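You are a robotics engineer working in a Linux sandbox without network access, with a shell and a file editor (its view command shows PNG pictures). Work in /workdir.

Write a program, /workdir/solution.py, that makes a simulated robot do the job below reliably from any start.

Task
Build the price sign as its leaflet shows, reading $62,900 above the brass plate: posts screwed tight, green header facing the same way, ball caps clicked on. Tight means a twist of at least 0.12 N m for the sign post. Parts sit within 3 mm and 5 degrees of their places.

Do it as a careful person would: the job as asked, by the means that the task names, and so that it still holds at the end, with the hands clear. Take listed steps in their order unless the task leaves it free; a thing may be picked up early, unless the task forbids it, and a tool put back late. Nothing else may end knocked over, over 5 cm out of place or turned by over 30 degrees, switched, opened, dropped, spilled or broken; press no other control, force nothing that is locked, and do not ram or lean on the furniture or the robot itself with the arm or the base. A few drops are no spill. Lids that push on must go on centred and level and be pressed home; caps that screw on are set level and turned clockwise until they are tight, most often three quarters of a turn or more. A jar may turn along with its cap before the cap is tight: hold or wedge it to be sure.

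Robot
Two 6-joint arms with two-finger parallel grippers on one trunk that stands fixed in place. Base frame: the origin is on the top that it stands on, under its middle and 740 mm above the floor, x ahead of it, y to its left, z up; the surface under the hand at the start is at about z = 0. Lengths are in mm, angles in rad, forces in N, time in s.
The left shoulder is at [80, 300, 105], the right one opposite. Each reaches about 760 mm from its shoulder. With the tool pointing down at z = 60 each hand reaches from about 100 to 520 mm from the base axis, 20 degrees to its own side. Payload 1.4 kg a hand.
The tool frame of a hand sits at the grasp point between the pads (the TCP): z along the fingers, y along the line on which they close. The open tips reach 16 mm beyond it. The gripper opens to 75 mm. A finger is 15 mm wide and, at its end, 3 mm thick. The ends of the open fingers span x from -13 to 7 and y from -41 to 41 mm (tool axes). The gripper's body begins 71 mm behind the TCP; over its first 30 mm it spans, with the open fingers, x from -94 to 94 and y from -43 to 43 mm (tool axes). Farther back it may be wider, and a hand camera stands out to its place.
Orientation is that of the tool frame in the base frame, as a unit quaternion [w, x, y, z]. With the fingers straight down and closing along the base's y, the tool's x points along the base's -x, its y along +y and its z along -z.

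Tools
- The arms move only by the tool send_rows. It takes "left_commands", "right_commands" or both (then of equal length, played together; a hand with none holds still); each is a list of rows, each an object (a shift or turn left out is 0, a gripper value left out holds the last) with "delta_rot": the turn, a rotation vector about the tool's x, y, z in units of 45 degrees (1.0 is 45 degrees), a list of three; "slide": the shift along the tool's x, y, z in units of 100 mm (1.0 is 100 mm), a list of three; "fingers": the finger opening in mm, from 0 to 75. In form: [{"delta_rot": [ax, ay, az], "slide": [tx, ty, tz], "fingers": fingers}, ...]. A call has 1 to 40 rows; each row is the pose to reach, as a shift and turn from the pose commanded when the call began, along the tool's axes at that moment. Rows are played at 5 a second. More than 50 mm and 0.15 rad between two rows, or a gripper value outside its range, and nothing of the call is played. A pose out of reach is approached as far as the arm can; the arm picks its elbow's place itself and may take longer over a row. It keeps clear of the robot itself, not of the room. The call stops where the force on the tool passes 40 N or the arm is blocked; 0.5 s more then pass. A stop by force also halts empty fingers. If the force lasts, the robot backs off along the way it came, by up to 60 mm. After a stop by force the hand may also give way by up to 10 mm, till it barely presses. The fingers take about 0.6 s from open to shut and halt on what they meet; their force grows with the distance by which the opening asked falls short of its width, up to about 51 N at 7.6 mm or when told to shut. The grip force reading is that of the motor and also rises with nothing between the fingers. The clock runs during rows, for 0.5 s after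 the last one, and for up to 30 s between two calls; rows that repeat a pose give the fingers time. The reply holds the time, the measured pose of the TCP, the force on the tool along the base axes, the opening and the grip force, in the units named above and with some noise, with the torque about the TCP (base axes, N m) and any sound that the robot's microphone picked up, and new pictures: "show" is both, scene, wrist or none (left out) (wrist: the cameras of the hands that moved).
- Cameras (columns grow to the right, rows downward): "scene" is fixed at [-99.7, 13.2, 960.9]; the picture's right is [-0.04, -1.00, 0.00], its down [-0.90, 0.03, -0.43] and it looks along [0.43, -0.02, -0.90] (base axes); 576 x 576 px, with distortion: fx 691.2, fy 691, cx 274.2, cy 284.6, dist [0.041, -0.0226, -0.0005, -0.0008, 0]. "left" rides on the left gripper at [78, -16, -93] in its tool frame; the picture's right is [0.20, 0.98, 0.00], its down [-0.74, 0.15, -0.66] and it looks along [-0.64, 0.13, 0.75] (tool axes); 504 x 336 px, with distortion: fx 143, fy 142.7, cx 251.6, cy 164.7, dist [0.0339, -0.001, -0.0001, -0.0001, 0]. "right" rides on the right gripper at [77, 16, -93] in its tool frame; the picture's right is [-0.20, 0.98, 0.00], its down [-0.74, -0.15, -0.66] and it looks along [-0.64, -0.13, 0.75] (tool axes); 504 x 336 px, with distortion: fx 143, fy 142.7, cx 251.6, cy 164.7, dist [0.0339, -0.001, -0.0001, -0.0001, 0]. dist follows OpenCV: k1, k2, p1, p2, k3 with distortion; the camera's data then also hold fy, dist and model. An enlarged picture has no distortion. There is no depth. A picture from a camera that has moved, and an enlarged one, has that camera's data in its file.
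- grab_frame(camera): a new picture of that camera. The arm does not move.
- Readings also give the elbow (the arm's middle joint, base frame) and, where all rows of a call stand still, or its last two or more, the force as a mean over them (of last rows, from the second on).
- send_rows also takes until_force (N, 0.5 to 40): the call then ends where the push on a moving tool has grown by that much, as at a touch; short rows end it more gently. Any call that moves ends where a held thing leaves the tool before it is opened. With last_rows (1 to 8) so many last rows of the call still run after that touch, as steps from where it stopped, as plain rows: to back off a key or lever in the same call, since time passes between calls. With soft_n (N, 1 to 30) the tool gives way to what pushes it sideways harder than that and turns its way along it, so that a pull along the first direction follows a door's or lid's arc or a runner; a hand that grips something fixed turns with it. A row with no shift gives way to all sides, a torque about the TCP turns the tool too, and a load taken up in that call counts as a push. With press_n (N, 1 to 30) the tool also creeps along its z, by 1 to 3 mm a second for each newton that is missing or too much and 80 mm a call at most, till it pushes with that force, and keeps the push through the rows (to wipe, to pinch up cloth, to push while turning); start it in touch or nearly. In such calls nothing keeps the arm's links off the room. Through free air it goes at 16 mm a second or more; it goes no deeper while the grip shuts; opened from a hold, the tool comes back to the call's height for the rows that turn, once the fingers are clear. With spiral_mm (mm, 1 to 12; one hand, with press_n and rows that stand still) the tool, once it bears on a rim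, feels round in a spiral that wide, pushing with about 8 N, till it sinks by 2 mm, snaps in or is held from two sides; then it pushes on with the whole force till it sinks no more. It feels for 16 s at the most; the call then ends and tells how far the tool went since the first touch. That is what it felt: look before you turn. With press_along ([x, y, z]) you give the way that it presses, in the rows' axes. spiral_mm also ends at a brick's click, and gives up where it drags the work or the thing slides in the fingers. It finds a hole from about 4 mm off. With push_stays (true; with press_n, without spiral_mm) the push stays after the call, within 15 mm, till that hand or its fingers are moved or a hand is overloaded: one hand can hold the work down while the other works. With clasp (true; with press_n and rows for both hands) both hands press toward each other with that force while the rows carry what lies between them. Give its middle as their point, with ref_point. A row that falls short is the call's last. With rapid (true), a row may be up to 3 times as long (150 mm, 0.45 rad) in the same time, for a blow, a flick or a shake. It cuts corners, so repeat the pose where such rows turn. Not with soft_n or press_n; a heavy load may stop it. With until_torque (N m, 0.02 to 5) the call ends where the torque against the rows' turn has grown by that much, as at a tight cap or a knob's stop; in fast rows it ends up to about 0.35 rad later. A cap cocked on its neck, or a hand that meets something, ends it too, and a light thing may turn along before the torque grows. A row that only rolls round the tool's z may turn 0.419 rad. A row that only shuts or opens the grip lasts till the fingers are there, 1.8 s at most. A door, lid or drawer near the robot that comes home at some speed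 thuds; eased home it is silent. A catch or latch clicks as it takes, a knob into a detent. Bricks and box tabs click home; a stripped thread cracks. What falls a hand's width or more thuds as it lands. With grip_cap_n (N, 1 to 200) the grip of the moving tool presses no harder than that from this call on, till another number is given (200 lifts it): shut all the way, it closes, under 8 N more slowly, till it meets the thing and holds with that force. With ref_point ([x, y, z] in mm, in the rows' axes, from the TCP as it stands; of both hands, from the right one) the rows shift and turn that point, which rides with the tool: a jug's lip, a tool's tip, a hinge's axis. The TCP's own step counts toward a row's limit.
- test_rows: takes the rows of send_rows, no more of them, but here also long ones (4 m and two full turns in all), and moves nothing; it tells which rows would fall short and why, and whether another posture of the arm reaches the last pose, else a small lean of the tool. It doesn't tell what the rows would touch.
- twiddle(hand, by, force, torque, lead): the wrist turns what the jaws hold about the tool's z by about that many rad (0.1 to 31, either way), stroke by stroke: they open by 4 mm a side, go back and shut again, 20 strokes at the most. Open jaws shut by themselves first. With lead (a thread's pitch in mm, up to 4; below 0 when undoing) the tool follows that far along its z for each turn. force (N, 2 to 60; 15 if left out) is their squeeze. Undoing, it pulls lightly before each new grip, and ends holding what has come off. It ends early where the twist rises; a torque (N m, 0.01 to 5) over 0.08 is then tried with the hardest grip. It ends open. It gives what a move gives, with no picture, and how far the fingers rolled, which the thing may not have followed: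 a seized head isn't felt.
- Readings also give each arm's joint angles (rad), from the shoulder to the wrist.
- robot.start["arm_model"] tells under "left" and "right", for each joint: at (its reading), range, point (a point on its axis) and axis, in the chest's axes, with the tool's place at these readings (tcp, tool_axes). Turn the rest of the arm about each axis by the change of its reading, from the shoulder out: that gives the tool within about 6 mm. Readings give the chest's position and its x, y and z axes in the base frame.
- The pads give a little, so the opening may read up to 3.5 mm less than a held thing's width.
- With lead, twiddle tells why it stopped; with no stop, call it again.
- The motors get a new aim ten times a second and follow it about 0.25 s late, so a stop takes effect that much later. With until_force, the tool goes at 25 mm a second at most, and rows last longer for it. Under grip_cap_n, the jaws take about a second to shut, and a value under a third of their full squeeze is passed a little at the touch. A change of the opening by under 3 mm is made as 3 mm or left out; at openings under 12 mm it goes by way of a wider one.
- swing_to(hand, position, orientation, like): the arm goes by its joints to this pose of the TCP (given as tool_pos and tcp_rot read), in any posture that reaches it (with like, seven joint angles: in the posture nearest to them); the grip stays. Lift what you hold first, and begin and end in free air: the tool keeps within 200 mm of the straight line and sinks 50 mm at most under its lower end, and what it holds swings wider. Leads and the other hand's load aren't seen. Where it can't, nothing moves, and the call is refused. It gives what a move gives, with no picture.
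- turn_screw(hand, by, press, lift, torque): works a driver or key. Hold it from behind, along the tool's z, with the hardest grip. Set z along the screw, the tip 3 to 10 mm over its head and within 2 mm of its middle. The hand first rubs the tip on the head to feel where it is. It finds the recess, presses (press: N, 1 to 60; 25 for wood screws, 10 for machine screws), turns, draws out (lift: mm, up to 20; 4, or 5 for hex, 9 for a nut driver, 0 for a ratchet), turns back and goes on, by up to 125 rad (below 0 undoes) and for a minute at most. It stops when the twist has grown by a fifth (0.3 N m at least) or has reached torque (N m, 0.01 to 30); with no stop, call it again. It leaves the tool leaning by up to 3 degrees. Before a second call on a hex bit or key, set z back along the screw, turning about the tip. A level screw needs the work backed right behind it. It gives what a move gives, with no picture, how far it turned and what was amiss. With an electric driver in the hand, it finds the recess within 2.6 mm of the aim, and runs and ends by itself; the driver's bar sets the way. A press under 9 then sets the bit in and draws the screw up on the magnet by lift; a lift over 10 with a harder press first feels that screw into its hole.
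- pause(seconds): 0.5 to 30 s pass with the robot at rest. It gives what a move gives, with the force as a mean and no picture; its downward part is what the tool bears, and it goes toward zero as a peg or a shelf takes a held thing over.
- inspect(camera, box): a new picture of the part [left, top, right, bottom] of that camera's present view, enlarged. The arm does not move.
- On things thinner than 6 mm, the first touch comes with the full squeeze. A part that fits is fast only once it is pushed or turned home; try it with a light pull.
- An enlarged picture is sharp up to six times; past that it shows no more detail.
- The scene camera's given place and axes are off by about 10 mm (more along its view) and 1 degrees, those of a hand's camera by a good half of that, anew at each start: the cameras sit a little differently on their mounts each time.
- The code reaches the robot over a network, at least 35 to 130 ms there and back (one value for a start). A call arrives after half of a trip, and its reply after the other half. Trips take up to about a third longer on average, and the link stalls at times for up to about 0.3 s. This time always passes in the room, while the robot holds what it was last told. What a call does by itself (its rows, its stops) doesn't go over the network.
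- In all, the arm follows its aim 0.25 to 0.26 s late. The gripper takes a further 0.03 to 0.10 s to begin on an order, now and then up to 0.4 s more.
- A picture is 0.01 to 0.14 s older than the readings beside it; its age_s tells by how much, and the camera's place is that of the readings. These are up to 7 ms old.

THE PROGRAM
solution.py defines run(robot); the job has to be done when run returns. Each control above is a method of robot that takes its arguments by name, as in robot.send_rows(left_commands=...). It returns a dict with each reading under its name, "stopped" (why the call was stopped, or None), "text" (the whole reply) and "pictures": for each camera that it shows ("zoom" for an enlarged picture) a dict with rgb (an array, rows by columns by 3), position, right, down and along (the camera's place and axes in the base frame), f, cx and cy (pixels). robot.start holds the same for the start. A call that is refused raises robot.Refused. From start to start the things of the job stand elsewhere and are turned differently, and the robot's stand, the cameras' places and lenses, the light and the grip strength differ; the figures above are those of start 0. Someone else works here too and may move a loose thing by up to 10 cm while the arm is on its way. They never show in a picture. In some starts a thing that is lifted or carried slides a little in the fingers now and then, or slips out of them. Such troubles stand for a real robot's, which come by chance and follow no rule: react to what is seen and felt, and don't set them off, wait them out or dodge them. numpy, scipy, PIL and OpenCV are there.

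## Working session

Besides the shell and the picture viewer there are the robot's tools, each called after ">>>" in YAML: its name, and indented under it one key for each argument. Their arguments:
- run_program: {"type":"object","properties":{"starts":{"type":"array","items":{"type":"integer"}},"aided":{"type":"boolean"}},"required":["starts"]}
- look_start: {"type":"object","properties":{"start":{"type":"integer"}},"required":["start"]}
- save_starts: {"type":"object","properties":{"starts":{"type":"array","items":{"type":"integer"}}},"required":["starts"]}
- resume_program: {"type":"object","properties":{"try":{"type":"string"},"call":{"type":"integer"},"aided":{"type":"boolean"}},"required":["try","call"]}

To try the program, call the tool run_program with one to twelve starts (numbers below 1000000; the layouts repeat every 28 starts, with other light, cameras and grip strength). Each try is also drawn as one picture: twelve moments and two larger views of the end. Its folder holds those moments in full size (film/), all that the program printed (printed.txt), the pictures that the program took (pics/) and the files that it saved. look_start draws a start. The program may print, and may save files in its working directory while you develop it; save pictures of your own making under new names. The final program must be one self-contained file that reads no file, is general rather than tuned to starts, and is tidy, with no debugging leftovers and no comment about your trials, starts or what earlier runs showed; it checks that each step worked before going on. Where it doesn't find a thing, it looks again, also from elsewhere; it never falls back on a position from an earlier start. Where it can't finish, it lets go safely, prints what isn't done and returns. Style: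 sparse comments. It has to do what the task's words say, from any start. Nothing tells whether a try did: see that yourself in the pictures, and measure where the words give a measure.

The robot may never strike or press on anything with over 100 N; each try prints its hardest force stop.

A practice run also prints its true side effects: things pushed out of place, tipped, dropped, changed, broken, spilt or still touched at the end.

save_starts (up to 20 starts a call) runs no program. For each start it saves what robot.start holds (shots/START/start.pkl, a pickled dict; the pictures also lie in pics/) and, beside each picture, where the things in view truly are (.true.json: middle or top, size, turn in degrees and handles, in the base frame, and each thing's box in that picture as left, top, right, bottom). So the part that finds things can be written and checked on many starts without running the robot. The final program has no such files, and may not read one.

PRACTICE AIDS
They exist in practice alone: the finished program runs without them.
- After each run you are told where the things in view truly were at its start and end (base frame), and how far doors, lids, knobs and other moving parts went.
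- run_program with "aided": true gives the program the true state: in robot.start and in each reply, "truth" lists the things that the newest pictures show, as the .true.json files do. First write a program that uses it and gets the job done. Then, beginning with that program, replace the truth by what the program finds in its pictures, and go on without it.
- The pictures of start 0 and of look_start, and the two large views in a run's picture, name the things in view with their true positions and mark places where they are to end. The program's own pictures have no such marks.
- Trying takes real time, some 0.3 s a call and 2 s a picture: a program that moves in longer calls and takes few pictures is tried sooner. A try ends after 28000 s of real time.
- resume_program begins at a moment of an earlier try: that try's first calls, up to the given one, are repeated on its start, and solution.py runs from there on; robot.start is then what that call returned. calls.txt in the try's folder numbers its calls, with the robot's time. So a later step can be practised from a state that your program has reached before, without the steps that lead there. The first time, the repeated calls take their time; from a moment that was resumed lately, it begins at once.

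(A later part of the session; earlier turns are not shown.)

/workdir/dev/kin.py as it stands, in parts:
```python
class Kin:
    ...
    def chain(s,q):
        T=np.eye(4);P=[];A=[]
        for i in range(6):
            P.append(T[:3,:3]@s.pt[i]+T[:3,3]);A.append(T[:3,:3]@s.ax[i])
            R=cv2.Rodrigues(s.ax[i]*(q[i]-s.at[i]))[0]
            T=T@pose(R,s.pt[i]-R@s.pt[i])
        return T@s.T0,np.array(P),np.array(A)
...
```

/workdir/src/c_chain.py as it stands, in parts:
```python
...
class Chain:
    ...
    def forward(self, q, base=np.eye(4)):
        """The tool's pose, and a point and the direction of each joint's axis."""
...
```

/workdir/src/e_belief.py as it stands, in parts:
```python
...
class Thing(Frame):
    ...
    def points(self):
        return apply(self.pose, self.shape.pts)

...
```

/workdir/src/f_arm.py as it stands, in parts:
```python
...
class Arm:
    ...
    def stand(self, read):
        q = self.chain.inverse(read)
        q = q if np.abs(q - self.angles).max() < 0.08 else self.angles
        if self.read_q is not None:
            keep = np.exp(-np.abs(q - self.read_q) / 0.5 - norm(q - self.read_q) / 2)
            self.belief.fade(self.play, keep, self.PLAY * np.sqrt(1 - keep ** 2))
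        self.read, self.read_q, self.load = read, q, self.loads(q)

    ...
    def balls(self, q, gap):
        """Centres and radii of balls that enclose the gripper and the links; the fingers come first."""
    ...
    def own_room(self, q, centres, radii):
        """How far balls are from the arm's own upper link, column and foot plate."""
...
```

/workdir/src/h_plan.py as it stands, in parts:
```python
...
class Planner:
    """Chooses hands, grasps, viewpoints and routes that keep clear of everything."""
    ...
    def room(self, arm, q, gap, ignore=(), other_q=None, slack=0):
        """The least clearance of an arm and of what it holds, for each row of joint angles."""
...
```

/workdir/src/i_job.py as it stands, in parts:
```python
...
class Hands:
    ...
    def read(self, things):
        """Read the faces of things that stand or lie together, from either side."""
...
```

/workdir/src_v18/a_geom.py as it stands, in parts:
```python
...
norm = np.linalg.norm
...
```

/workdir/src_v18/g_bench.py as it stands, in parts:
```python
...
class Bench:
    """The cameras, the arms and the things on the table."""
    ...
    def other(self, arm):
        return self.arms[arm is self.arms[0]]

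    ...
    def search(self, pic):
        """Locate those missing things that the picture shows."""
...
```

```bash
cd /workdir && cat > /tmp/b.py <<'EOF'
exec(open('/workdir/dev/lib.py').read())
s,ang,out=pickle.load(open('/workdir/runs/019_start48/cand.pkl','rb'))
class Rb: start=s
b=Bench(Rb);A={a.name:a for a in b.arms}
for a,q in zip(b.arms,ang): a.angles=q;a.stand(a.chain.forward(q)[0])
rows=[]
for nm,k,sl,q,qr,t in out:
    a=A[nm];q=qr[None];cen,rad=a.balls(q,47);own=a.own_room(q,cen[:,rad<45],rad[rad<45])[0]
    o=b.other(a);r=Planner(b).room(a,q,47,b.things)[0]
    m=re.search(r'fall short: row ([\d, ]+)\(row \d+: ([^;]*); short by ([\d.]+)',t)
    col=(norm((cen[0]-o.chain.points[0])[:,:2],axis=1)-rad).min()
    T=a.forward(qr)[0]
    rows.append((nm[0],round(own if nm=='right' else col),k,sl,round(r),T[:3,2].round(2),'OK' if 'no clear' not in t else '',m and (m[1][:2],m[2][-12:],m[3])))
for r in sorted(rows,key=lambda r:r[:2])[::1]:
    if r[0]=='l' or r[1]>-14 or r[6]: print(*r)
EOF
python3 /tmp/b.py
```

```text
l 9 16 45 -36 [ 0.46 -0.54 -0.71]  ('20', "robot's body", '64.0')
l 13 21 -45 -32 [ 0.47 -0.52 -0.71]  ('20', "robot's body", '68.0')
l 31 16 32 -15 [ 0.32 -0.63 -0.71]  ('20', 'he other arm', '41.0')
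l 48 16 -16 -1 [-0.25 -0.66 -0.71]  ('20', "robot's body", '67.0')
l 49 16 16 -1 [ 0.14 -0.69 -0.71]  ('20', 'he other arm', '34.0')
l 50 16 0 -3 [-0.06 -0.7  -0.71]  ('20', 'he other arm', '33.0')
l 51 16 -32 -3 [-0.42 -0.57 -0.71]  ('19', 'this posture', '58.0')
r -13 11 -16 -27 [-0. -0. -1.]  ('18', "robot's body", '12.0')
r -12 10 32 -24 [-0.  0. -1.]  ('19', "robot's body", '18.0')
r -12 15 -45 -24 [-0.38 -0.32 -0.87]  ('19', "robot's body", '12.0')
r -12 21 -16 -37 [-0.24  0.09 -0.97] OK None
r -11 6 0 -27 [ 0.04  0.42 -0.91]  ('18', "robot's body", '5.0')
r -11 15 16 -22 [ 0.1  -0.49 -0.87]  ('18', "robot's body", '6.0')
r -10 15 -32 -20 [-0.3  -0.4  -0.87]  ('18', "robot's body", '4.0')
r -10 21 -32 -20 [-0.  0. -1.] OK None
r -9 13 0 -18 [-0.02 -0.26 -0.97]  ('18', "robot's body", '7.0')
r -9 21 16 -18 [-0.49 -0.08 -0.87]  ('20', "robot's body", '17.0')
r -8 8 16 -29 [-0.04  0.22 -0.97]  ('19', "robot's body", '17.0')
r -6 10 45 -17 [-0.  0. -1.]  ('20', "robot's body", '14.0')
r -4 15 -16 -8 [-0.18 -0.47 -0.87]  ('19', "robot's body", '11.0')
r -3 13 -16 -6 [-0.09 -0.24 -0.97]  ('20', "robot's body", '14.0')
r -2 21 -45 -13 [-0.  0. -1.]  ('20', "robot's body", '11.0')
r -1 21 0 -30 [-0.5   0.05 -0.87] OK None
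r 0 6 16 -52 [-0.08  0.41 -0.91]  ('20', "robot's body", '12.0')
r 0 15 0 0 [-0.04 -0.5  -0.87]  ('20', "robot's body", '8.0')
r 1 8 32 -35 [-0.1   0.2  -0.97]  ('20', "robot's body", '8.0')
r 3 8 45 -30 [-0.14  0.17 -0.97] OK None
r 5 21 -32 -34 [-0.2   0.16 -0.97] OK None
r 9 21 -16 -56 [-0.46  0.19 -0.87] OK None
r 10 6 32 -51 [-0.19  0.38 -0.91] OK None
r 11 21 -45 -34 [-0.16  0.2  -0.97] OK None
r 14 6 45 -49 [-0.27  0.32 -0.91] OK None
r 18 21 -32 -43 [-0.39  0.31 -0.87] OK None
r 20 21 -45 -50 [-0.31  0.39 -0.87] OK None
```

```bash
cd /workdir; ls; wc -l src/*.py; cat build.py; cat dev/q5.py; cat dev/dbg.py
```

```text
build.py
dev
lg.sh
mont.py
old
pics
runs
shots
solution.py
src
src_v18
start0
v
  184 src/a_geom.py
  271 src/b_vision.py
   69 src/c_chain.py
  104 src/d_parts.py
  187 src/e_belief.py
  202 src/f_arm.py
  205 src/g_bench.py
  203 src/h_plan.py
  478 src/i_job.py
 1903 total
import sys,glob,re
src=''.join(open(f).read() for f in sorted(glob.glob('/workdir/src/[a-z]_*.py')))
if len(sys.argv)>1 and sys.argv[1]=='final':
    src=''.join(l for l in src.splitlines(True) if not l.rstrip().endswith('#dbg'))
else:
    src+=open('/workdir/dev/dbg.py').read()
    for f in sys.argv[1:]: src+='\n\n'+open(f).read()
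compile(src,'s','exec');open('/workdir/solution.py','w').write(src);print(len(src.splitlines()),'lines')
def run(robot):
    try:
        job = Job(Recorder(robot))
        job.steps = job.steps[SKIP:]
        job.build()
        print("steps done", len(job.done))
    except Exception:
        traceback.print_exc()


import pickle, time, traceback
np.set_printoptions(precision=2, suppress=True, linewidth=200)
_LOG = []
_N = [0]


def log(*a):
    with open("log.txt", "a") as f:
        print(*a, file=f)


def snap(pictures, things, bench):
    for pic in pictures:
        im = (255 * (np.clip(pic.rgb, 0, 255) / 255) ** .7).astype('u1')[..., ::-1].copy()
        C = inv(pic.pose)
        for t in things:
            T = C @ t.pose
            for m, p, _, o in t.shape.contours(inv(T)[:3, 3], 2.):
                q = apply(T, p); q = q[q[:, 2] > 5]
                u = pic.project(q).round().astype(int)
                u = u[(u >= 0).all(1) & (u[:, 0] < im.shape[1]) & (u[:, 1] < im.shape[0])]; im[u[:, 1], u[:, 0]] = (255, 255, 0)
        cv2.putText(im, str(_N[0]), (3, 16), 0, .55, (0, 255, 255), 2)
        cv2.imwrite("s%03d.jpg" % _N[0], im, [cv2.IMWRITE_JPEG_QUALITY, 92]); log("  snap", _N[0], pic.camera.name); _N[0] += 1


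class Recorder:
    def __init__(self, robot):
        self.robot, self.start, self.Refused, self.n = robot, robot.start, robot.Refused, 0
        self.file = open("rec.pkl", "wb"); pickle.dump(robot.start, self.file)

    def __getattr__(self, name):
        def call(**kw):
            self.n += 1
            try:
                r = getattr(self.robot, name)(**kw)
            except self.robot.Refused as e:
                pickle.dump((name, kw, str(e)), self.file); log("REFUSED", name, e); raise
            pickle.dump((name, kw, r), self.file); self.file.flush()
            if name not in ("inspect", "grab_frame"):
                text = r["text"]
                extra = [l for l in text.split("\n") if not l.startswith(("left_", "right_", "clock", "chest"))]
                log("   #%d" % self.n, name, " ".join(extra)[:400])
            return r
        return call
```

```bash
cd /workdir; cat src/a_geom.py src/b_vision.py
```

```text
import itertools
import re
from collections import namedtuple

import cv2
import numpy as np
from scipy.linalg import block_diag
from scipy.spatial import ConvexHull
from scipy.spatial.distance import cdist
from scipy.spatial.transform import Rotation

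# ---------------------------------------------------------------- geometry

X, Y, Z = np.eye(3)
DEG = np.pi / 180
inv = np.linalg.inv
norm = np.linalg.norm


def unit(v):
    return v / np.maximum(norm(v, axis=-1, keepdims=True), 1e-12)


def rot(v):
    return cv2.Rodrigues(np.asarray(v, float))[0]


def rotvec(R):
    return Rotation.from_matrix(R[:3, :3]).as_rotvec()


def upright(R):
    u, _, v = np.linalg.svd(R)
    return u @ v


def skew(v):
    return np.array([[0, -v[2], v[1]], [v[2], 0, -v[0]], [-v[1], v[0], 0]])


def pose(R=np.eye(3), p=(0, 0, 0)):
    T = np.eye(4)
    T[:3, :3], T[:3, 3] = R, p
    return T


def shift(x=0., y=0., z=0.):
    return pose(p=(x, y, z))


def turn(axis, angle):
    return pose(rot(axis * angle))


def flat(x, y, yaw, z=0.):
    return pose(rot(Z * yaw), (x, y, z))


def twist(v):
    return pose(rot(v[3:6]), v[:3])


def untwist(T):
    return np.r_[T[:3, 3], rotvec(T)]


def adjoint(T):
    R = T[:3, :3]
    return np.block([[R, skew(T[:3, 3]) @ R], [np.zeros((3, 3)), R]])


def apply(T, pts):
    return np.asarray(pts) @ T[:3, :3].T + T[:3, 3]


def yaw_of(T):
    return np.arctan2(T[1, 0], T[0, 0])


def angle_between(a, b):
    return np.arccos(np.clip(unit(a) @ unit(b), -1, 1))


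def blend(A, B, t):
    return pose(A[:3, :3] @ rot(t * rotvec(inv(A) @ B)), (1 - t) * A[:3, 3] + t * B[:3, 3])


class Solid:
    """A convex body with its faces and edges."""

    def __init__(self, pts):
        self.pts = pts = np.asarray(pts, float)
        hull = ConvexHull(pts)
        self.planes = hull.equations[np.unique(hull.equations.round(4) + 0., axis=0, return_index=True)[1]]
        edges = []
        for i, (corners, others) in enumerate(zip(hull.simplices, hull.neighbors)):
            for k, j in enumerate(others):
                n, m = hull.equations[i, :3], hull.equations[j, :3]
                if i < j and n @ m < 0.99999:
                    edges.append([*pts[np.delete(corners, k)], n, m])
        self.edges = np.array(edges)
        crate = np.c_[np.r_[np.eye(3), -np.eye(3)], np.r_[-pts.max(0), pts.min(0)]]
        self.bounds = crate if len(self.planes) > 10 else np.unique(np.r_[crate, self.planes].round(4) + 0., axis=0)

    def outline(self, eye, step):
        """Points on the silhouette seen from eye, with their tangents and outward directions."""
        a, b, n, m = self.edges.transpose(1, 0, 2)
        rim = (((eye - a) * n).sum(1) > 0) != (((eye - a) * m).sum(1) > 0)
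        return sample_edges(a[rim], b[rim], (n + m)[rim], step)

    def hides(self, eye, pts, reach=0.995):
        """Whether the sight line from eye to each point passes through this body."""
        height = self.planes[:, :3] @ eye + self.planes[:, 3]
        rate = (pts - eye) @ self.planes[:, :3].T
        rate[np.abs(rate) < 1e-9] = 1e-9
        t = -height / rate
        enter = np.where(rate < 0, t, 0).max(1)
        return enter < np.minimum(np.where(rate > 0, t, np.inf).min(1), reach)

    def distance(self, pts):
        """A lower bound on the distance of points from this body."""
        return np.max(self.bounds[:, :3] @ pts.T + self.bounds[:, 3:], 0)


def sample_edges(a, b, outward, step):
    count = np.maximum(1, np.round(norm(b - a, axis=1) / step)).astype(int)
    k = np.repeat(np.arange(len(a)), count)
    t = (np.arange(len(k)) - np.repeat(np.cumsum(count) - count, count) + 0.5) / count[k]
    return a[k] + t[:, None] * (b - a)[k], unit(b - a)[k], unit(outward)[k]


def box(x, y, z):
    return Solid(list(itertools.product(x, y, z)))


def lathe(*profile, sides=24, x=0.):
    a = np.arange(sides) * 2 * np.pi / sides
    return Solid([(x + r * np.cos(t), r * np.sin(t), z) for r, z in profile for t in a])


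def passes_near(eye, pts, centres, radii):
    """Whether the sight line from eye to each point meets one of the balls."""
    length = norm(pts - eye, axis=1)[:, None]
    ahead = (pts - eye) @ (centres - eye).T / length
    nearest = np.clip(ahead, 0, length)
    return (((centres - eye) ** 2).sum(1) - 2 * nearest * ahead + nearest ** 2 < np.square(radii)).any(1)


class Shape:
    """Convex solids of given materials; rims are the edges of openings in upward faces."""

    def __init__(self, *solids, rims=()):
        self.solids, self.rims = solids, np.array(rims, float).reshape(-1, 3, 3)
        self.material = solids[0][1]
        self.pts = np.vstack([solid.pts for solid, _ in solids])
        self.centre = (self.pts.min(0) + self.pts.max(0)) / 2
        self.radius = norm(self.pts - self.centre, axis=1).max()
        skin = np.vstack([self.pts] + [sample_edges(s.edges[:, 0], s.edges[:, 1], s.edges[:, 2], 8)[0] for s, _ in solids])
        self.skin = skin[np.unique((skin / 13).round(), axis=0, return_index=True)[1]]

    def hides(self, eye, pts, reach=0.995):
        hidden = passes_near(eye, pts, self.centre[None], self.radius)
        if hidden.any():
            hidden[hidden] = np.any([solid.hides(eye, pts[hidden], reach) for solid, _ in self.solids], 0)
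        return hidden

    def distance(self, pts):
        return np.min([solid.distance(pts) for solid, _ in self.solids], 0)

    def contours(self, eye, step):
        """For each material: visible points of the outline, their tangents and their outward directions."""
        for solid, material in self.solids:
            p, tangent, out = solid.outline(eye, step)
            side = np.cross(tangent, unit(p - eye))
            side = unit(side * np.sign((side * out).sum(1))[:, None])
            keep = np.ones(len(p), bool)
            for other, stuff in self.solids:
                if other is not solid:
                    keep &= ~other.hides(eye, p + 0.6 * side, np.inf if stuff == material else 0.999)
            yield material, p[keep], tangent[keep], side[keep]
        if len(self.rims) and eye[2] > self.rims[0, 0, 2]:
            p, tangent, out = sample_edges(*self.rims.transpose(1, 0, 2), step)
            keep = ~self.hides(eye, p + 0.3 * Z)
            yield "rim", p[keep], tangent[keep], out[keep]


# ---------------------------------------------------------------- pictures

def chroma(rgb):
    level = np.log(rgb + 4.)
    return level[..., 0] - level[..., 1], level[..., 1] - level[..., 2]


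def ramp(x, low, high):
    return np.clip((x - low) / (high - low), 0, 1)


def table_colour(rgb):
    """The colour of the commonest chroma among the pixels of middling brightness."""
    rgb = cv2.blur(rgb.astype(np.float32), (5, 5))
    level = rgb.mean(-1)
    rgb = rgb[(level > 0.55 * np.percentile(level, 80)) & (level < 235)]
    uv = np.stack(chroma(rgb), 1)
    near = np.ones(len(uv), bool)
    for radius in (0.12, 0.08, 0.05):
        off = norm(uv - np.median(uv[near], 0), axis=1)
        near = off <= max(radius, off.min())
    u, v = np.median(uv[near], 0)
    return (np.median(rgb[near, 1]) + 4) * np.exp([u, 0, -v]) - 4


def likeness(material, rgb, table):
    """How well colours fit a material, from 0 to 1, judged against the colour of the grey table."""
    u, v = (a - b for a, b in zip(chroma(rgb), chroma(table)))
    level = rgb.mean(-1)
    if material == "red":
        return ramp(u - 0.7 * np.maximum(v, 0), 0.06, 0.20)
    if material == "green":
        return ramp(0.5 * np.minimum(v, 0.15) - u, 0.11, 0.24)
    if material == "brass":
        return ramp(v - 0.3 * np.maximum(u - 0.3, 0), 0.11, 0.28)
    if material == "bright brass":
        return ramp(v, 0.40, 0.65)
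    if material == "plate":
        return ramp(v, 0.28, 0.50) * (1 - likeness("red", rgb, table))
    if material == "wood":
        return ramp(v, 0.08, 0.20) * ramp(u, 0.0, 0.08) * ramp(v - 0.7 * u, -0.05, 0.03)
    if material == "dark":
        return ramp(-level, -115, -80) * ramp(-np.abs(u), -0.25, -0.15) * ramp(-v, -0.2, -0.08)
    grey = ramp(-np.abs(u), -0.22, -0.12) * ramp(-v, -0.24, -0.12)
    return grey * (ramp(level / table.mean(), 1.15, 1.35) if material == "paper" else ramp(level, 35, 60))


def camera_pose(shot):
    return pose(upright(np.array([shot["right"], shot["down"], shot["along"]], float).T), shot["position"])


class Picture:
    """A shot with its lens; its pose follows what is believed about the camera that took it."""

    def __init__(self, shot, camera):
        self.rgb = cv2.GaussianBlur(shot["rgb"].astype(np.float32), (0, 0), 0.7)
        self.camera = camera
        if camera.arm:
            camera.arm.stand(camera_pose(shot) @ inv(camera.mount))
        self.f = np.array([shot["f"], shot.get("fy", shot["f"])])
        self.c = np.array([shot["cx"], shot["cy"]]) - 0.5
        self.k = np.array(shot.get("dist", np.zeros(5)), float)
        self.size = np.array(self.rgb.shape[1::-1])

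    @property
    def pose(self):
        return self.camera.pose

    def distort(self, xy):
        k, x, y = self.k, xy[..., 0], xy[..., 1]
        r = np.minimum(x * x + y * y, 6.)
        s = 1 + r * (k[0] + r * (k[1] + r * k[4]))
        return np.stack([x * s + 2 * k[2] * x * y + k[3] * (r + 2 * x * x),
                         y * s + 2 * k[3] * x * y + k[2] * (r + 2 * y * y)], -1)

    def project(self, pts):
        """Pixels of points given in the camera's frame."""
        return self.distort(pts[..., :2] / np.maximum(pts[..., 2:], 1.)) * self.f + self.c

    def pixels(self, pts):
        return self.project(apply(inv(self.pose), pts))

    def on_plane(self, px, z):
        """Where the sight lines of pixels meet the level z."""
        seen = (np.asarray(px, float) - self.c) / self.f
        xy = seen.copy()
        for _ in range(8):
            xy += 0.9 * (seen - self.distort(xy))
        C = self.pose
        ray = np.concatenate([xy, np.ones_like(xy[..., :1])], -1) @ C[:3, :3].T
        return C[:3, 3] + ray * (z - C[2, 3]) / np.minimum(ray[..., 2:], -1e-3)

    def inside(self, px, margin=2):
        return ((px >= margin) & (px < self.size - 1 - margin)).all(-1)

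    def colours(self, px):
        px = px.astype(np.float32)
        return cv2.remap(self.rgb, px[..., 0], px[..., 1], cv2.INTER_LINEAR, borderMode=cv2.BORDER_REPLICATE)

    def likeness(self, material, rgb=None):
        return likeness(material, self.rgb if rgb is None else rgb, self.camera.table)

    def face(self, T, x, y, z, least=0.12):
        """The colours, one to the mm, on a part of the plane y of a thing at T; None unless it faces the camera."""
        across, up = np.meshgrid(np.arange(*x), np.arange(*z))
        pts = apply(T, np.stack([across, np.full(up.shape, y), up], -1))
        px = self.pixels(pts)
        facing = unit(self.pose[:3, 3] - pts.mean((0, 1))) @ -T[:3, 1]
        return self.colours(px) if facing > least and self.inside(px).all() else None

    def silhouette(self, shape, T, border=0):
        """A mask of the shape at T and the pixel of the mask's corner; None if it is far out of view."""
        local = inv(self.pose) @ T
        hulls = [self.project(apply(local, solid.pts)) for solid, _ in shape.solids]
        low, high = np.floor(np.vstack(hulls).min(0)) - border, np.ceil(np.vstack(hulls).max(0)) + border
        if (high - low > 3 * self.size).any() or apply(local, shape.pts)[:, 2].min() < 10:
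            return None
        mask = np.zeros((high - low + 1).astype(int)[::-1], np.uint8)
        for px in hulls:
            cv2.fillConvexPoly(mask, cv2.convexHull(((px - low) * 16).round().astype(np.int32)), 1, shift=4)
        return mask, low.astype(int)

    def mask(self, shape, T):
        outline = self.silhouette(shape, T)
        if outline is None:
            return np.zeros(self.size[::-1], bool)
        return window(outline[0], -outline[1], self.size) > 0


def read_glyph(face):
    """The sign that fits a tile's face (x from -21, z from 14) best, and how well it fits."""
    def strokes(image):
        return cv2.GaussianBlur(image, (0, 0), 1.2) - cv2.GaussianBlur(image, (0, 0), 6)

    level = face.mean(-1)
    ink = strokes(1 - level / cv2.morphologyEx(level, cv2.MORPH_CLOSE, np.ones((9, 9))))
    fits = {}
    for sign, lines in GLYPHS.items():
        drawn = np.zeros((46, 36), np.float32)
        cv2.polylines(drawn, [np.int32(line).reshape(-1, 2) - np.int32([-18, 17]) for line in lines], False, 1, 2)
        fits[sign] = cv2.matchTemplate(ink, strokes(drawn), cv2.TM_CCOEFF_NORMED).max()
    log("   glyph", sorted(((round(float(v), 2), k) for k, v in fits.items()), reverse=True)[:3])  #dbg
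    return max(fits.items(), key=lambda item: item[1])


def window(image, corner, size):
    """A part of an image, filled with zeros where it reaches beyond it."""
    move = np.array([[1., 0, -corner[0]], [0, 1, -corner[1]]])
    return cv2.warpAffine(image, move, (int(size[0]), int(size[1])), flags=cv2.INTER_NEAREST)


def best_overlap(pic, votes, shape, T, play):
    """Slide a shape over the table, by play mm at most, to where it covers the most votes.

    Returns their sum, the share of the silhouette that this makes, and the new pose.
    """
    outline = pic.silhouette(shape, T)
    if outline is None:
        return 0, 0, T
    mask, corner = outline
    centre = apply(T, shape.centre)
    reach = int(np.clip(play * pic.f[0] / norm(centre - pic.pose[:3, 3]), 2, 200))
    area = window(votes, corner - reach, np.array(mask.shape[::-1]) + 2 * reach)
    _, gain, _, spot = cv2.minMaxLoc(cv2.matchTemplate(area, mask.astype(np.float32), cv2.TM_CCORR))
    moved = pic.on_plane(pic.pixels(centre) + spot - reach, centre[2])
    return gain, gain / mask.sum(), shift(*(moved - centre)) @ T


def patches(pic, votes, least):
    """The middles of the connected patches of positive votes that show at least so many mm² of table."""
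    mask = cv2.morphologyEx((votes > 0).astype(np.uint8), cv2.MORPH_CLOSE, np.ones((3, 3)))
    _, _, stats, middles = cv2.connectedComponentsWithStats(mask)
    stats, middles = stats[1:], middles[1:]
    scale = norm(pic.on_plane(middles, 20) - pic.pose[:3, 3], axis=1) / pic.f[0]
    area = stats[:, cv2.CC_STAT_AREA] * scale ** 2
    return [middles[k] for k in np.argsort(-area) if area[k] > least and stats[k, cv2.CC_STAT_AREA] > 8]


def best_pose(pic, votes, kind, middle):
    """The resting pose of a kind of thing that best explains the votes round a pixel, as best_overlap gives it."""
    shape, trials = kind.shape, []
    for rest, yaws in kind.rests:
        centre = apply(rest, shape.centre)
        spot = pic.on_plane(middle, centre[2])
        for yaw in yaws:
            T = flat(*spot[:2], yaw) @ shift(-centre[0], -centre[1]) @ rest
            trials.append(best_overlap(pic, votes, shape, T, 0.7 * shape.radius + 10))
    T = max(trials, key=lambda trial: trial[0])[2]
    about = shift(*apply(T, shape.centre))
    return max((best_overlap(pic, votes, shape, about @ turn(Z, angle) @ inv(about) @ T, 10)
                for angle in np.linspace(-1, 1, 7) * min(0.15, 10 / shape.radius)), key=lambda trial: trial[0])


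def pixel_rates(pic, T, p, normal):
    """How fast the points p of a shape at T (camera frame) move along the normals under a twist of the shape."""
    q = apply(T, p)
    px = pic.project(q)
    rate = np.stack([((pic.project(q + 0.01 * axis) - px) * normal).sum(1) / 0.01 for axis in T[:3, :3].T], 1)
    return np.c_[rate, np.cross(p, rate)]


def find_edges(pic, T, shape, doubt, hidden):
    """Match the outline of a shape at T (camera frame), whose twist has the covariance doubt, to edges.

    Returns, for each match, the shape's point and tangent, the edge's pixel and normal, the pixels searched
    and the least scatter to expect; and how many points were sought.
    """
    eye = inv(T)[:3, 3]
    width = 2 if pic.f[0] < 250 else 3
    step = np.clip(5 * norm(eye - shape.centre) / pic.f[0], shape.radius / 60, 6)
    found, sought = [np.zeros((0, 12))], 0
    for material, p, tangent, out in shape.contours(eye, step):
        q = apply(T, p)
        keep = (q[:, 2] > 15) & pic.inside(pic.project(q), 2 * width)
        if keep.any():
            keep[keep] = ~hidden(p[keep]) & ~hidden(p[keep] + 2 * out[keep] + (material == "rim") * 0.5 * Z)
        p, q, tangent, out = p[keep], q[keep], tangent[keep], out[keep]
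        px = pic.project(q)
        along = unit(pic.project(q + 0.1 * tangent @ T[:3, :3].T) - px)
        normal = along[:, ::-1] * (1, -1)
        normal *= np.sign(((pic.project(q + 0.1 * out @ T[:3, :3].T) - px) * normal).sum(1))[:, None]
        rates = pixel_rates(pic, T, p, normal)
        spread = np.sqrt(((rates @ doubt) * rates).sum(1))
        scale = norm(rates[:, :3], axis=1)
        scatter = np.maximum(0.5, 0.15 * scale)
        reach = np.minimum(3 * spread + np.maximum(3, 4 * scatter), 90)
        keep = (spread < 2 * scale) & (scale > 1) if material == "rim" else np.ones(len(p), bool)
        if not keep.any():
            continue
        p, tangent, px, along, normal, reach, scatter = (a[keep] for a in (p, tangent, px, along, normal, reach, scatter))
        where, seen = strongest_edges(pic, material, px, along, normal, reach, width)
        found.append(np.c_[p, tangent, px + where[:, None] * normal, normal, reach, scatter][seen])
        sought += len(p)
    return np.split(np.vstack(found), [3, 6, 8, 10, 11], axis=1), sought


def strongest_edges(pic, material, px, along, normal, reach, width):
    """How far along each normal the material ends, and whether such an edge was seen."""
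    span = int(reach.max()) + 2 * width + 1
    offsets = np.arange(-span, span + 1)
    line = px[:, None] + offsets[None, :, None] * normal[:, None]
    profile = np.mean([pic.colours(line + s * along[:, None]) for s in (-1.5, 0, 1.5)], 0)
    smooth = cv2.blur(profile, (width, 1), anchor=(0, 0))
    mid = np.arange(2 * width, len(offsets) - 2 * width)
    inner, outer = smooth[:, mid - 2 * width + 1], smooth[:, mid + width]
    slope = norm(profile[:, mid + 1] - profile[:, mid - 1], axis=-1)
    if material == "rim":
        gate = ramp(np.log((inner[..., 0] + 4) / (outer[..., 0] + 4)), 0.05, 0.2)
    elif material == "white":
        gate = pic.likeness(material, inner) * ramp(norm(inner - outer, axis=-1), 5, 15)
    elif material == "dark":
        gate = pic.likeness(material, inner) * ramp(outer.mean(-1) / (inner.mean(-1) + 4), 1.1, 1.4)
    else:
        inside, outside = (np.maximum(pic.likeness(material, rgb), (material == "red") * pic.likeness("plate", rgb))
                           for rgb in (inner, outer))
        gate = ramp(inside - outside, 0.2, 0.6)
    if material == "brass":
        brighter = pic.likeness("bright brass", inner) - pic.likeness("bright brass", outer)
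        gate = np.maximum(gate, 0.6 * outside * ramp(brighter, 0.5, 0.9))
    if material == "green":
        greener = ramp(chroma(outer)[0] - chroma(inner)[0], 0.01, 0.06)
        gate = np.maximum(gate, 0.7 * greener * ramp(outer.mean(-1) / (inner.mean(-1) + 4), 1.1, 1.4))
    peak = np.zeros(slope.shape, bool)
    peak[:, 1:-1] = (slope[:, 1:-1] >= slope[:, :-2]) & (slope[:, 1:-1] > slope[:, 2:])
    far = np.abs(offsets[mid]) / reach[:, None]
    score = peak * gate * np.sqrt(slope) * (1 - 0.5 * far ** 2) * (far <= 1) * pic.inside(line[:, mid], width)
    best = np.clip(score.argmax(1), 1, len(mid) - 2)
    a, b, c = (slope[np.arange(len(px)), best + d] for d in (-1, 0, 1))
    return offsets[mid][best] + 0.5 * (a - c) / np.minimum(a - 2 * b + c, -1e-6), score.max(1) > 1.2
```

```bash
cd /workdir; cat src/c_chain.py src/d_parts.py src/e_belief.py
```

```text
# ---------------------------------------------------------------- kinematics

class Chain:
    """The kinematics of one arm as its model gives them; all methods take batches."""

    JOINTS = [0, 1, 3, 4, 5, 6]

    def __init__(self, start, side):
        model = start["arm_model"][side]
        chest = pose(np.array(start["chest axes"], float).T, start["chest position"])
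        self.at = np.array(model["at"])[self.JOINTS]
        self.limits = np.array(model["range"])[self.JOINTS].T
        self.points = apply(chest, np.array(model["point"])[self.JOINTS])
        self.axes = unit(np.array(model["axis"])[self.JOINTS] @ chest[:3, :3].T)
        self.home = pose(upright(chest[:3, :3] @ np.array(model["tool_axes"]).T), apply(chest, model["tcp"]))
        p, a = self.points, self.axes
        self.wrist = p[5] + a[5] * ((p[4] - p[5]) @ a[5])

    def forward(self, q, base=np.eye(4)):
        """The tool's pose, and a point and the direction of each joint's axis."""
        q = np.asarray(q, float)
        T = np.broadcast_to(base, q.shape[:-1] + (4, 4))
        points, axes = [], []
        for j, (p, a) in enumerate(zip(self.points, self.axes)):
            points.append(T[..., :3, :3] @ p + T[..., :3, 3])
            axes.append(T[..., :3, :3] @ a)
            angle, K = (q[..., j] - self.at[j])[..., None, None], skew(a)
            link = np.zeros(T.shape)
            link[..., :3, :3] = np.eye(3) + np.sin(angle) * K + (1 - np.cos(angle)) * (K @ K)
            link[..., :3, 3], link[..., 3, 3] = p - link[..., :3, :3] @ p, 1
            T = T @ link
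        return T @ self.home, np.stack(points, -2), np.stack(axes, -2)

    def inverse(self, T):
        """Joint angles with the elbow up; not a number where the pose is out of reach."""
        p, a = self.points, self.axes
        ahead = unit(np.cross(a[1], Z))
        side = np.cross(Z, ahead)
        move = T @ inv(self.home)
        wrist = move[..., :3, :3] @ self.wrist + move[..., :3, 3] - p[0]
        bearing = np.arctan2(wrist @ side, wrist @ ahead)
        c, s = np.cos(bearing), np.sin(bearing)
        roll = move[..., :3, :3] @ a[5]

        def plane(v):
            return v @ ahead + 1j * v[..., 2]

        def turned(v):
            return c * (v @ ahead) + s * (v @ side) + 1j * v[..., 2]

        pitch = -np.angle(turned(roll) / plane(a[5]))
        across = np.arcsin(np.clip(c * (roll @ side) - s * (roll @ ahead), -1, 1))
        upper, fore = plane(p[2] - p[1]), plane(p[3] - p[2])
        span = turned(wrist) - plane(self.wrist - p[3]) * np.exp(-1j * pitch) - plane(p[1] - p[0])
        cosine = (abs(span) ** 2 - abs(upper) ** 2 - abs(fore) ** 2) / (2 * abs(upper) * abs(fore))
        elbow = np.arccos(np.where(abs(cosine) < 0.985, cosine, np.nan)) + np.angle(fore / upper)
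        with np.errstate(invalid="ignore"):
            shoulder = -np.angle(span / (upper + fore * np.exp(-1j * elbow)))
        q = self.at + np.stack([bearing * np.sign(a[0, 2]), shoulder, elbow, pitch - shoulder - elbow,
                                (across - np.arcsin(a[5] @ side)) * np.sign(np.cross(a[4], a[5]) @ side), 0 * c], -1)
        short = self.forward(q)[0]
        q[..., 5] += np.sign(a[5] @ self.home[:3, 2]) * np.arctan2((short[..., :3, 1] * T[..., :3, 0]).sum(-1),
                                                                  (short[..., :3, 0] * T[..., :3, 0]).sum(-1))
        return q

    def margin(self, q):
        return np.nan_to_num(np.minimum(q - self.limits[0], self.limits[1] - q).min(-1), nan=-9.)


# ---------------------------------------------------------------- the parts and the gripper

PRICE, HEADING = "$62900", "heading"
PLINTH_TOP, SLOT_FLOOR, RACK_FLOOR, STUD_X = 26, 12.5, 5, 162
POST_FOOT, POST_SHOULDER, POST_TOP, BAR, BALL = 26.8, 69, 93, 12, 24.5
OPENING, ABOVE = 22, 28
DOWN = pose(np.diag([-1., 1, -1]))

# The strokes on a tile's face: x from its middle and z from its foot, in turn.
GLYPHS = {
    "$": [[1, 59, 1, 22], [10, 50, 5, 53, -4, 53, -9, 48, -5, 43, 6, 39, 10, 33, 6, 28, -4, 28, -9, 32]],
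    "0": [[0, 57, 6, 55, 10, 47, 10, 35, 6, 27, 0, 24, -6, 27, -11, 35, -11, 47, -6, 55, 0, 57]],
    "1": [[-7, 50, 1, 57, 1, 24]],
    "2": [[-14, 51, -10, 56, -3, 57, 3, 54, 5, 48, 2, 41, -14, 25, 5, 25], [14, 26, 12, 20]],
    "3": [[-9, 53, -3, 57, 5, 56, 9, 50, 7, 44, -1, 42, 7, 40, 11, 33, 7, 26, -1, 24, -9, 29]],
    "4": [[5, 24, 5, 57, -11, 34, 11, 34]],
    "5": [[9, 56, -8, 56, -9, 42, 0, 45, 8, 42, 10, 35, 7, 27, 0, 24, -6, 25, -10, 29]],
    "6": [[7, 57, 0, 57, -6, 53, -10, 44, -11, 34, -7, 27, 0, 24, 7, 27, 11, 34, 7, 41, 0, 43, -7, 41, -11, 34]],
    "7": [[-10, 56, 10, 56, -3, 24]],
    "8": [[0, 42, -8, 47, -7, 54, 0, 57, 7, 54, 8, 47, 0, 42, -10, 36, -8, 27, 0, 24, 8, 27, 10, 36, 0, 42]],
    "9": [[-7, 24, 0, 25, 6, 28, 10, 37, 11, 48, 7, 55, 0, 57, -7, 55, -11, 48, -7, 41, 0, 39, 7, 41, 11, 48]],
}

Grasp = namedtuple("Grasp", "pose width cost")
Kind = namedtuple("Kind", "name shape rests grasps round", defaults=((), False))


def slot_rims(count, pitch, z):
    rims = []
    for x, s in itertools.product((np.arange(count) - (count - 1) / 2) * pitch, (-1, 1)):
        rims.append([(x - 21.6, s * 4.6, z), (x + 21.6, s * 4.6, z), -s * Y])
        rims.append([(x + s * 21.6, -4.6, z), (x + s * 21.6, 4.6, z), -s * X])
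    return rims


def lying(shape, T, count):
    """A resting pose on the table and the headings to try for it."""
    return shift(z=-apply(T, shape.pts)[:, 2].min()) @ T, np.arange(count) * 2 * np.pi / count


def grasps(z, width, tilts, spins=(0,), back=0., cost=0.):
    """Grasps round the point z of a part's axis, from its top, tilted about the closing line."""
    return [Grasp(shift(z=z) @ turn(Z, spin * DEG) @ DOWN @ turn(Y, tilt * DEG) @ shift(z=-back), width,
                  cost + (tilt / 45) ** 2 * (not back)) for spin in spins for tilt in tilts]


def make_kinds():
    level, along = np.eye(4), np.arange(0, 180, 4) * DEG
    plinth = Shape((box((-180, 180), (-36, 36), (3.3, PLINTH_TOP)), "red"),
                   *[(lathe((4, PLINTH_TOP), (4, 36.5), (3, 38), x=x), "brass") for x in (-STUD_X, STUD_X)],
                   rims=slot_rims(6, 47, PLINTH_TOP))
    rack = Shape((box((-215, 215), (-24.1, 24.1), (0, 16)), "wood"), rims=slot_rims(8, 52, 16))
    leaflet = Shape((Solid([(x, y + t, z) for x in (-210, 210) for t in (0, 3) for y, z in ((0, 0), (130, 266))]), "paper"))
    tile = Shape((box((-21, 21), (-4, 4), (0, 66)), "white"))
    gable = Solid([(x, y, z) for y in (-4, 4) for x, z in ((-125, BAR), (125, BAR), (125, 44), (-125, 44), (0, 80))])
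    header = Shape((box((-180, 180), (-16, 16), (0, BAR)), "green"), (gable, "green"))
    post = Shape((lathe((10.7, 0), (10.7, 12), (10, POST_SHOULDER)), "brass"),
                 (lathe((4, POST_SHOULDER), (4, 91.5), (3, POST_TOP)), "brass"))
    cap = Shape((lathe((10.4, 0), (10.4, 12.5), (7, 16)), "brass"),
                (lathe((7, 15), (12.3, 22), (12.5, 27.5), (9.5, 32), (3, 36)), "brass"))
    endwise = [Grasp(grasp.pose @ turn(Z, np.pi / 2), 36, 2) for grasp in grasps(18, 36, (-85, 85), back=7)]
    return (Kind("plinth", plinth, [(level, along)]),
            Kind("rack", rack, [(level, along)]),
            Kind("leaflet", leaflet, [(level, np.arange(-120, -59, 4) * DEG)]),
            Kind("tile", tile, [(level, along[::3]), lying(tile, turn(X, np.pi / 2), 16)],
                 grasps(60, 8, (0, -15, 15, -30, 30), (0, 180))),
            Kind("header", header, [(level, along)], grasps(58, 8, (0, -12, 12, -24, 24, -36, 36), (0, 180))),
            Kind("post", post, [(level, [0]), lying(post, turn(Y, np.pi / 2), 24)],
                 grasps(66, 20, [0]) + grasps(45, 20, (-55, 55, -90, 90), back=8, cost=1), True),
            Kind("cap", cap, [lying(cap, turn(Y, 85 * DEG), 24), (level, [0])],
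                 grasps(BALL, 25, [s * tilt for tilt in (15, 32, 50, 60, 72, 85, 100, 115, 130, 145) for s in (-1, 1)], back=7)
                 + endwise, True))


PLINTH, RACK, LEAFLET, TILE, HEADER, POST, CAP = make_kinds()


def finger_kind(side):
    def section(z, back, front, thick, bevel):
        return [(back, 0, z), (front + bevel, side * min(bevel, 1), z), (front, side * thick, z),
                (back, side * min(thick, 5), z)]

    tip, middle, root = section(16, -5.5, 6, 3, 0), section(-13, -26.5, 7, 8, 3), section(-35, -37, 8, 16.5, 0)
    return Kind("finger", Shape((Solid(tip + middle), "dark"), (Solid(middle + root), "dark")), ())


FINGERS = {side: finger_kind(side) for side in (-1, 1)}
FINGER_BALLS = np.array([(x, y, z, r) for z, y, r, xs in (
    (14, 1.5, 2, (-4, 4)), (7, 2, 3, (-9, 4)), (-1, 3, 3.5, (-14, -5, 4)), (-13, 4, 5, (-22, -9, 4)),
    (-24, 6, 7, (-29, -13, 2)), (-36, 8, 9, (-45, -30, -15, 0)), (-47, 9, 11, (-64, -44)),
    (-59, 9, 13, (-83, -58, -32, -4))) for x in xs], float)
PALM_BALLS = np.array([(x, y, -86, 16) for x in (-79, -55, -31, -7) for y in (-28, 0, 28)]
                      + [(-43, 0, -118, 44), (25, 0, -100, 16), (50, 0, -100, 16)])
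TRUNK = Kind("trunk", Shape((lathe((52, 0), (52, 95), sides=8), "dark"), (box((-200, 24), (-24, 24), (95, 500)), "dark")), ())


def rack_slot(k):
    return shift((k - 3.5) * 52, 0, RACK_FLOOR)


def plinth_slot(k):
    return shift((k - 2.5) * 47, 0, SLOT_FLOOR)


# ---------------------------------------------------------------- what is believed about poses

SEEN, BIAS = 0.4, 0.8


class Belief:
    """A Kalman filter over the errors of all frames: cameras, arms and things. It is also the world's frame."""

    pose, located = np.eye(4), True

    def __init__(self):
        self.x, self.P = np.zeros(0), np.zeros((0, 0))

    def rates(self):
        return np.zeros((6, len(self.x)))

    def enrol(self, count):
        self.x, self.P = np.pad(self.x, (0, count)), np.pad(self.P, (0, count))
        return np.arange(len(self.x) - count, len(self.x))

    def fade(self, at, keep, sigma):
        """Keep that share of some errors and add new doubt to them."""
        self.x[at] *= keep
        self.P[at] *= np.reshape(keep, (-1, 1))
        self.P[:, at] *= keep
        self.P[at, at] += np.square(sigma)

    def observe(self, pictures, things, blockers, doubt=None):
        """Learn from the outlines of things; tells for each thing in view what share of its outline was found."""
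        prior, failed, things = self.x, {}, list(things)
        while things:
            self.x = prior
            P, shares = self.align(pictures, things, blockers, doubt)
            log("  saw", {t.name: round(float(s), 2) for t, s in shares.items()})  #dbg
            worst = min(shares, key=shares.get, default=None)
            if worst is None or shares[worst] > SEEN:
                self.P = P
                return failed | shares
            failed[worst] = shares[worst]
            things = [thing for thing in shares if thing is not worst]
        self.x = prior
        return failed

    def state(self):
        return self.x.copy(), self.P.copy()

    def align(self, pictures, things, blockers, doubt):
        prior, P, shares = self.x, self.P, {}
        for width in (1, 0.65, 0.4, 0.22, 0.1, 0.03):
            placed = [(blocker, blocker.pose) for blocker in blockers]
            terms = [Sighting(pic, thing, placed, width, doubt, P * (width < 1)) for pic in pictures for thing in things]
            things = [thing for thing in things if sum(t.sought for t in terms if t.thing is thing) >= 12]
            terms = [term for term in terms if term.thing in things]
            if not terms:
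                self.x = prior
                return self.P, {}
            for tight in (1, 0.6, 0.4):
                H, weight, pull, blur = zip(*(term.linearise(tight) for term in terms))
                H, weight, blur = np.vstack(H), block_diag(*weight), np.diag(np.concatenate(blur) ** 2)
                gain = self.P @ H.T @ inv(np.eye(len(H)) + weight @ (H @ self.P @ H.T + blur))
                self.x = prior + gain @ (weight @ H @ (self.x - prior) - np.concatenate(pull))
            P = self.P - gain @ weight @ H @ self.P
        for thing in things:
            mine = [term for term in terms if term.thing is thing]
            shares[thing] = sum(term.fitting() for term in mine) / sum(term.sought for term in mine)
        return (P + P.T) / 2, shares


class Sighting:
    """The edges that one picture shows of one thing."""

    def __init__(self, pic, thing, blockers, width, doubt, P):
        self.pic, self.thing = pic, thing
        T, H = self.relative()
        doubt = H @ (thing.belief.P * width ** 2 + P) @ H.T if doubt is None else np.diag(np.square(doubt * width))
        eye, place = pic.pose[:3, 3], thing.pose

        def hidden(pts):
            pts = apply(place, pts)
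            return np.any([b.hides(B, eye, pts) for b, B in blockers if b is not thing] + [np.zeros(len(pts))], 0)

        found, self.sought = find_edges(pic, T, thing.shape, doubt, hidden)
        self.p, tangent, self.px, self.normal = found[:4]
        self.reach, self.scatter = found[4][:, 0], found[5][:, 0]
        lines = np.c_[tangent, np.cross(self.p, tangent)].round(1)
        self.lines = (np.unique(lines, axis=0)[:, None] == lines).all(-1)

    def relative(self):
        """The thing's pose in the camera's frame, and how its twist there depends on the errors."""
        T = self.thing.pose
        return inv(self.pic.pose) @ T, adjoint(inv(T)) @ (self.thing.rates() - self.pic.camera.rates())

    def misfit(self, T):
        return ((self.pic.project(apply(T, self.p)) - self.px) * self.normal).sum(1)

    def linearise(self, tight):
        T, H = self.relative()
        r, J = self.misfit(T), pixel_rates(self.pic, T, self.p, self.normal)
        spread = np.maximum(self.scatter, 0.3 * tight * self.reach)
        w = 1 / (1 + (r / (1.5 * spread)) ** 2) ** 2 / (2.5 * spread) ** 2
        both, on_line = np.c_[J, r], self.lines * w
        shared = on_line @ both / np.sqrt(on_line.sum(1) + 1 / (BIAS * (self.lines * self.scatter).max(1, initial=0)) ** 2)[:, None]
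        sums = both.T @ (w[:, None] * both) - shared.T @ shared
        blur = 0.08 + 0.15 * norm(T[:3, 3]) / self.pic.f[0]
        return H, sums[:6, :6], sums[:6, 6], blur * np.repeat([1, 1 / self.thing.shape.radius], 3)

    def fitting(self):
        return (np.abs(self.misfit(self.relative()[0])) < 3 * self.scatter).sum()


def doubts(x, y, z, about_x, about_y, about_z):
    return np.array([x, y, z, about_x * DEG, about_y * DEG, about_z * DEG])


def on_table(slide, spin):
    return doubts(slide, slide, 0, 0, 0, spin)


IN_SLOT = doubts(0.4, 0.4, 0.3, 1.5, 0.3, 0.7)
SCREWED = doubts(0.1, 0.1, 0.7, 0.1, 0.1, 0)
GRIPPED = doubts(0.7, 0.3, 0.7, 0.5, 1.5, 0.5)
SLIDING = doubts(4, 0.3, 4, 1, 8, 1)


class Frame:
    """A pose that rides on a parent frame; its error is a twist along the parent's axes about a pivot."""

    def __init__(self, belief):
        self.belief, self.at, self.parent = belief, belief.enrol(6), None
        self.pivot, self.rest = np.eye(4), turn(Z, -np.pi / 2)

    def attach(self, parent, rel, sigma, pivot=None):
        self.parent, self.pivot = parent, shift(*(rel[:3, 3] if pivot is None else pivot))
        self.rest = inv(self.pivot) @ rel
        self.belief.fade(self.at, 0, sigma)

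    def loosen(self, sigma):
        self.belief.fade(self.at, 1, sigma)

    @property
    def located(self):
        return self.parent is not None and self.parent.located

    @property
    def rel(self):
        return self.pivot @ twist(self.belief.x[self.at]) @ self.rest

    @property
    def pose(self):
        return self.parent.pose @ self.rel

    def rates(self):
        """How the world twist of this frame depends on the errors."""
        J = self.parent.rates()
        J[:, self.at] = adjoint(self.parent.pose @ self.pivot @ shift(*self.belief.x[self.at[:3]]))
        return J


class Thing(Frame):
    def __init__(self, belief, kind):
        super().__init__(belief)
        self.kind, self.shape, self.name = kind, kind.shape, kind.name
        self.sign = self.grasp = self.site = None

    def points(self):
        return apply(self.pose, self.shape.pts)

    def redefine(self, turned):
        """Relabel the sides of a symmetric thing."""
        self.rest = self.rest @ turned

    def hides(self, T, eye, pts):
        back = inv(T)
        return self.shape.hides(apply(back, eye), apply(back, pts))


class Camera(Frame):
    """The scene camera, or the camera of an arm."""

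    def __init__(self, belief, name, shot, arm=None):
        super().__init__(belief)
        self.name, self.arm, self.table = name, arm, table_colour(shot["rgb"])
        self.mount = inv(arm.read) @ camera_pose(shot) if arm else camera_pose(shot)
        self.attach(arm or belief, self.mount, doubts(6, 6, 6, 0.6, 0.6, 0.6) if arm else doubts(10, 10, 16, 1, 1, 1))
        self.lens = Picture(shot, self)
```

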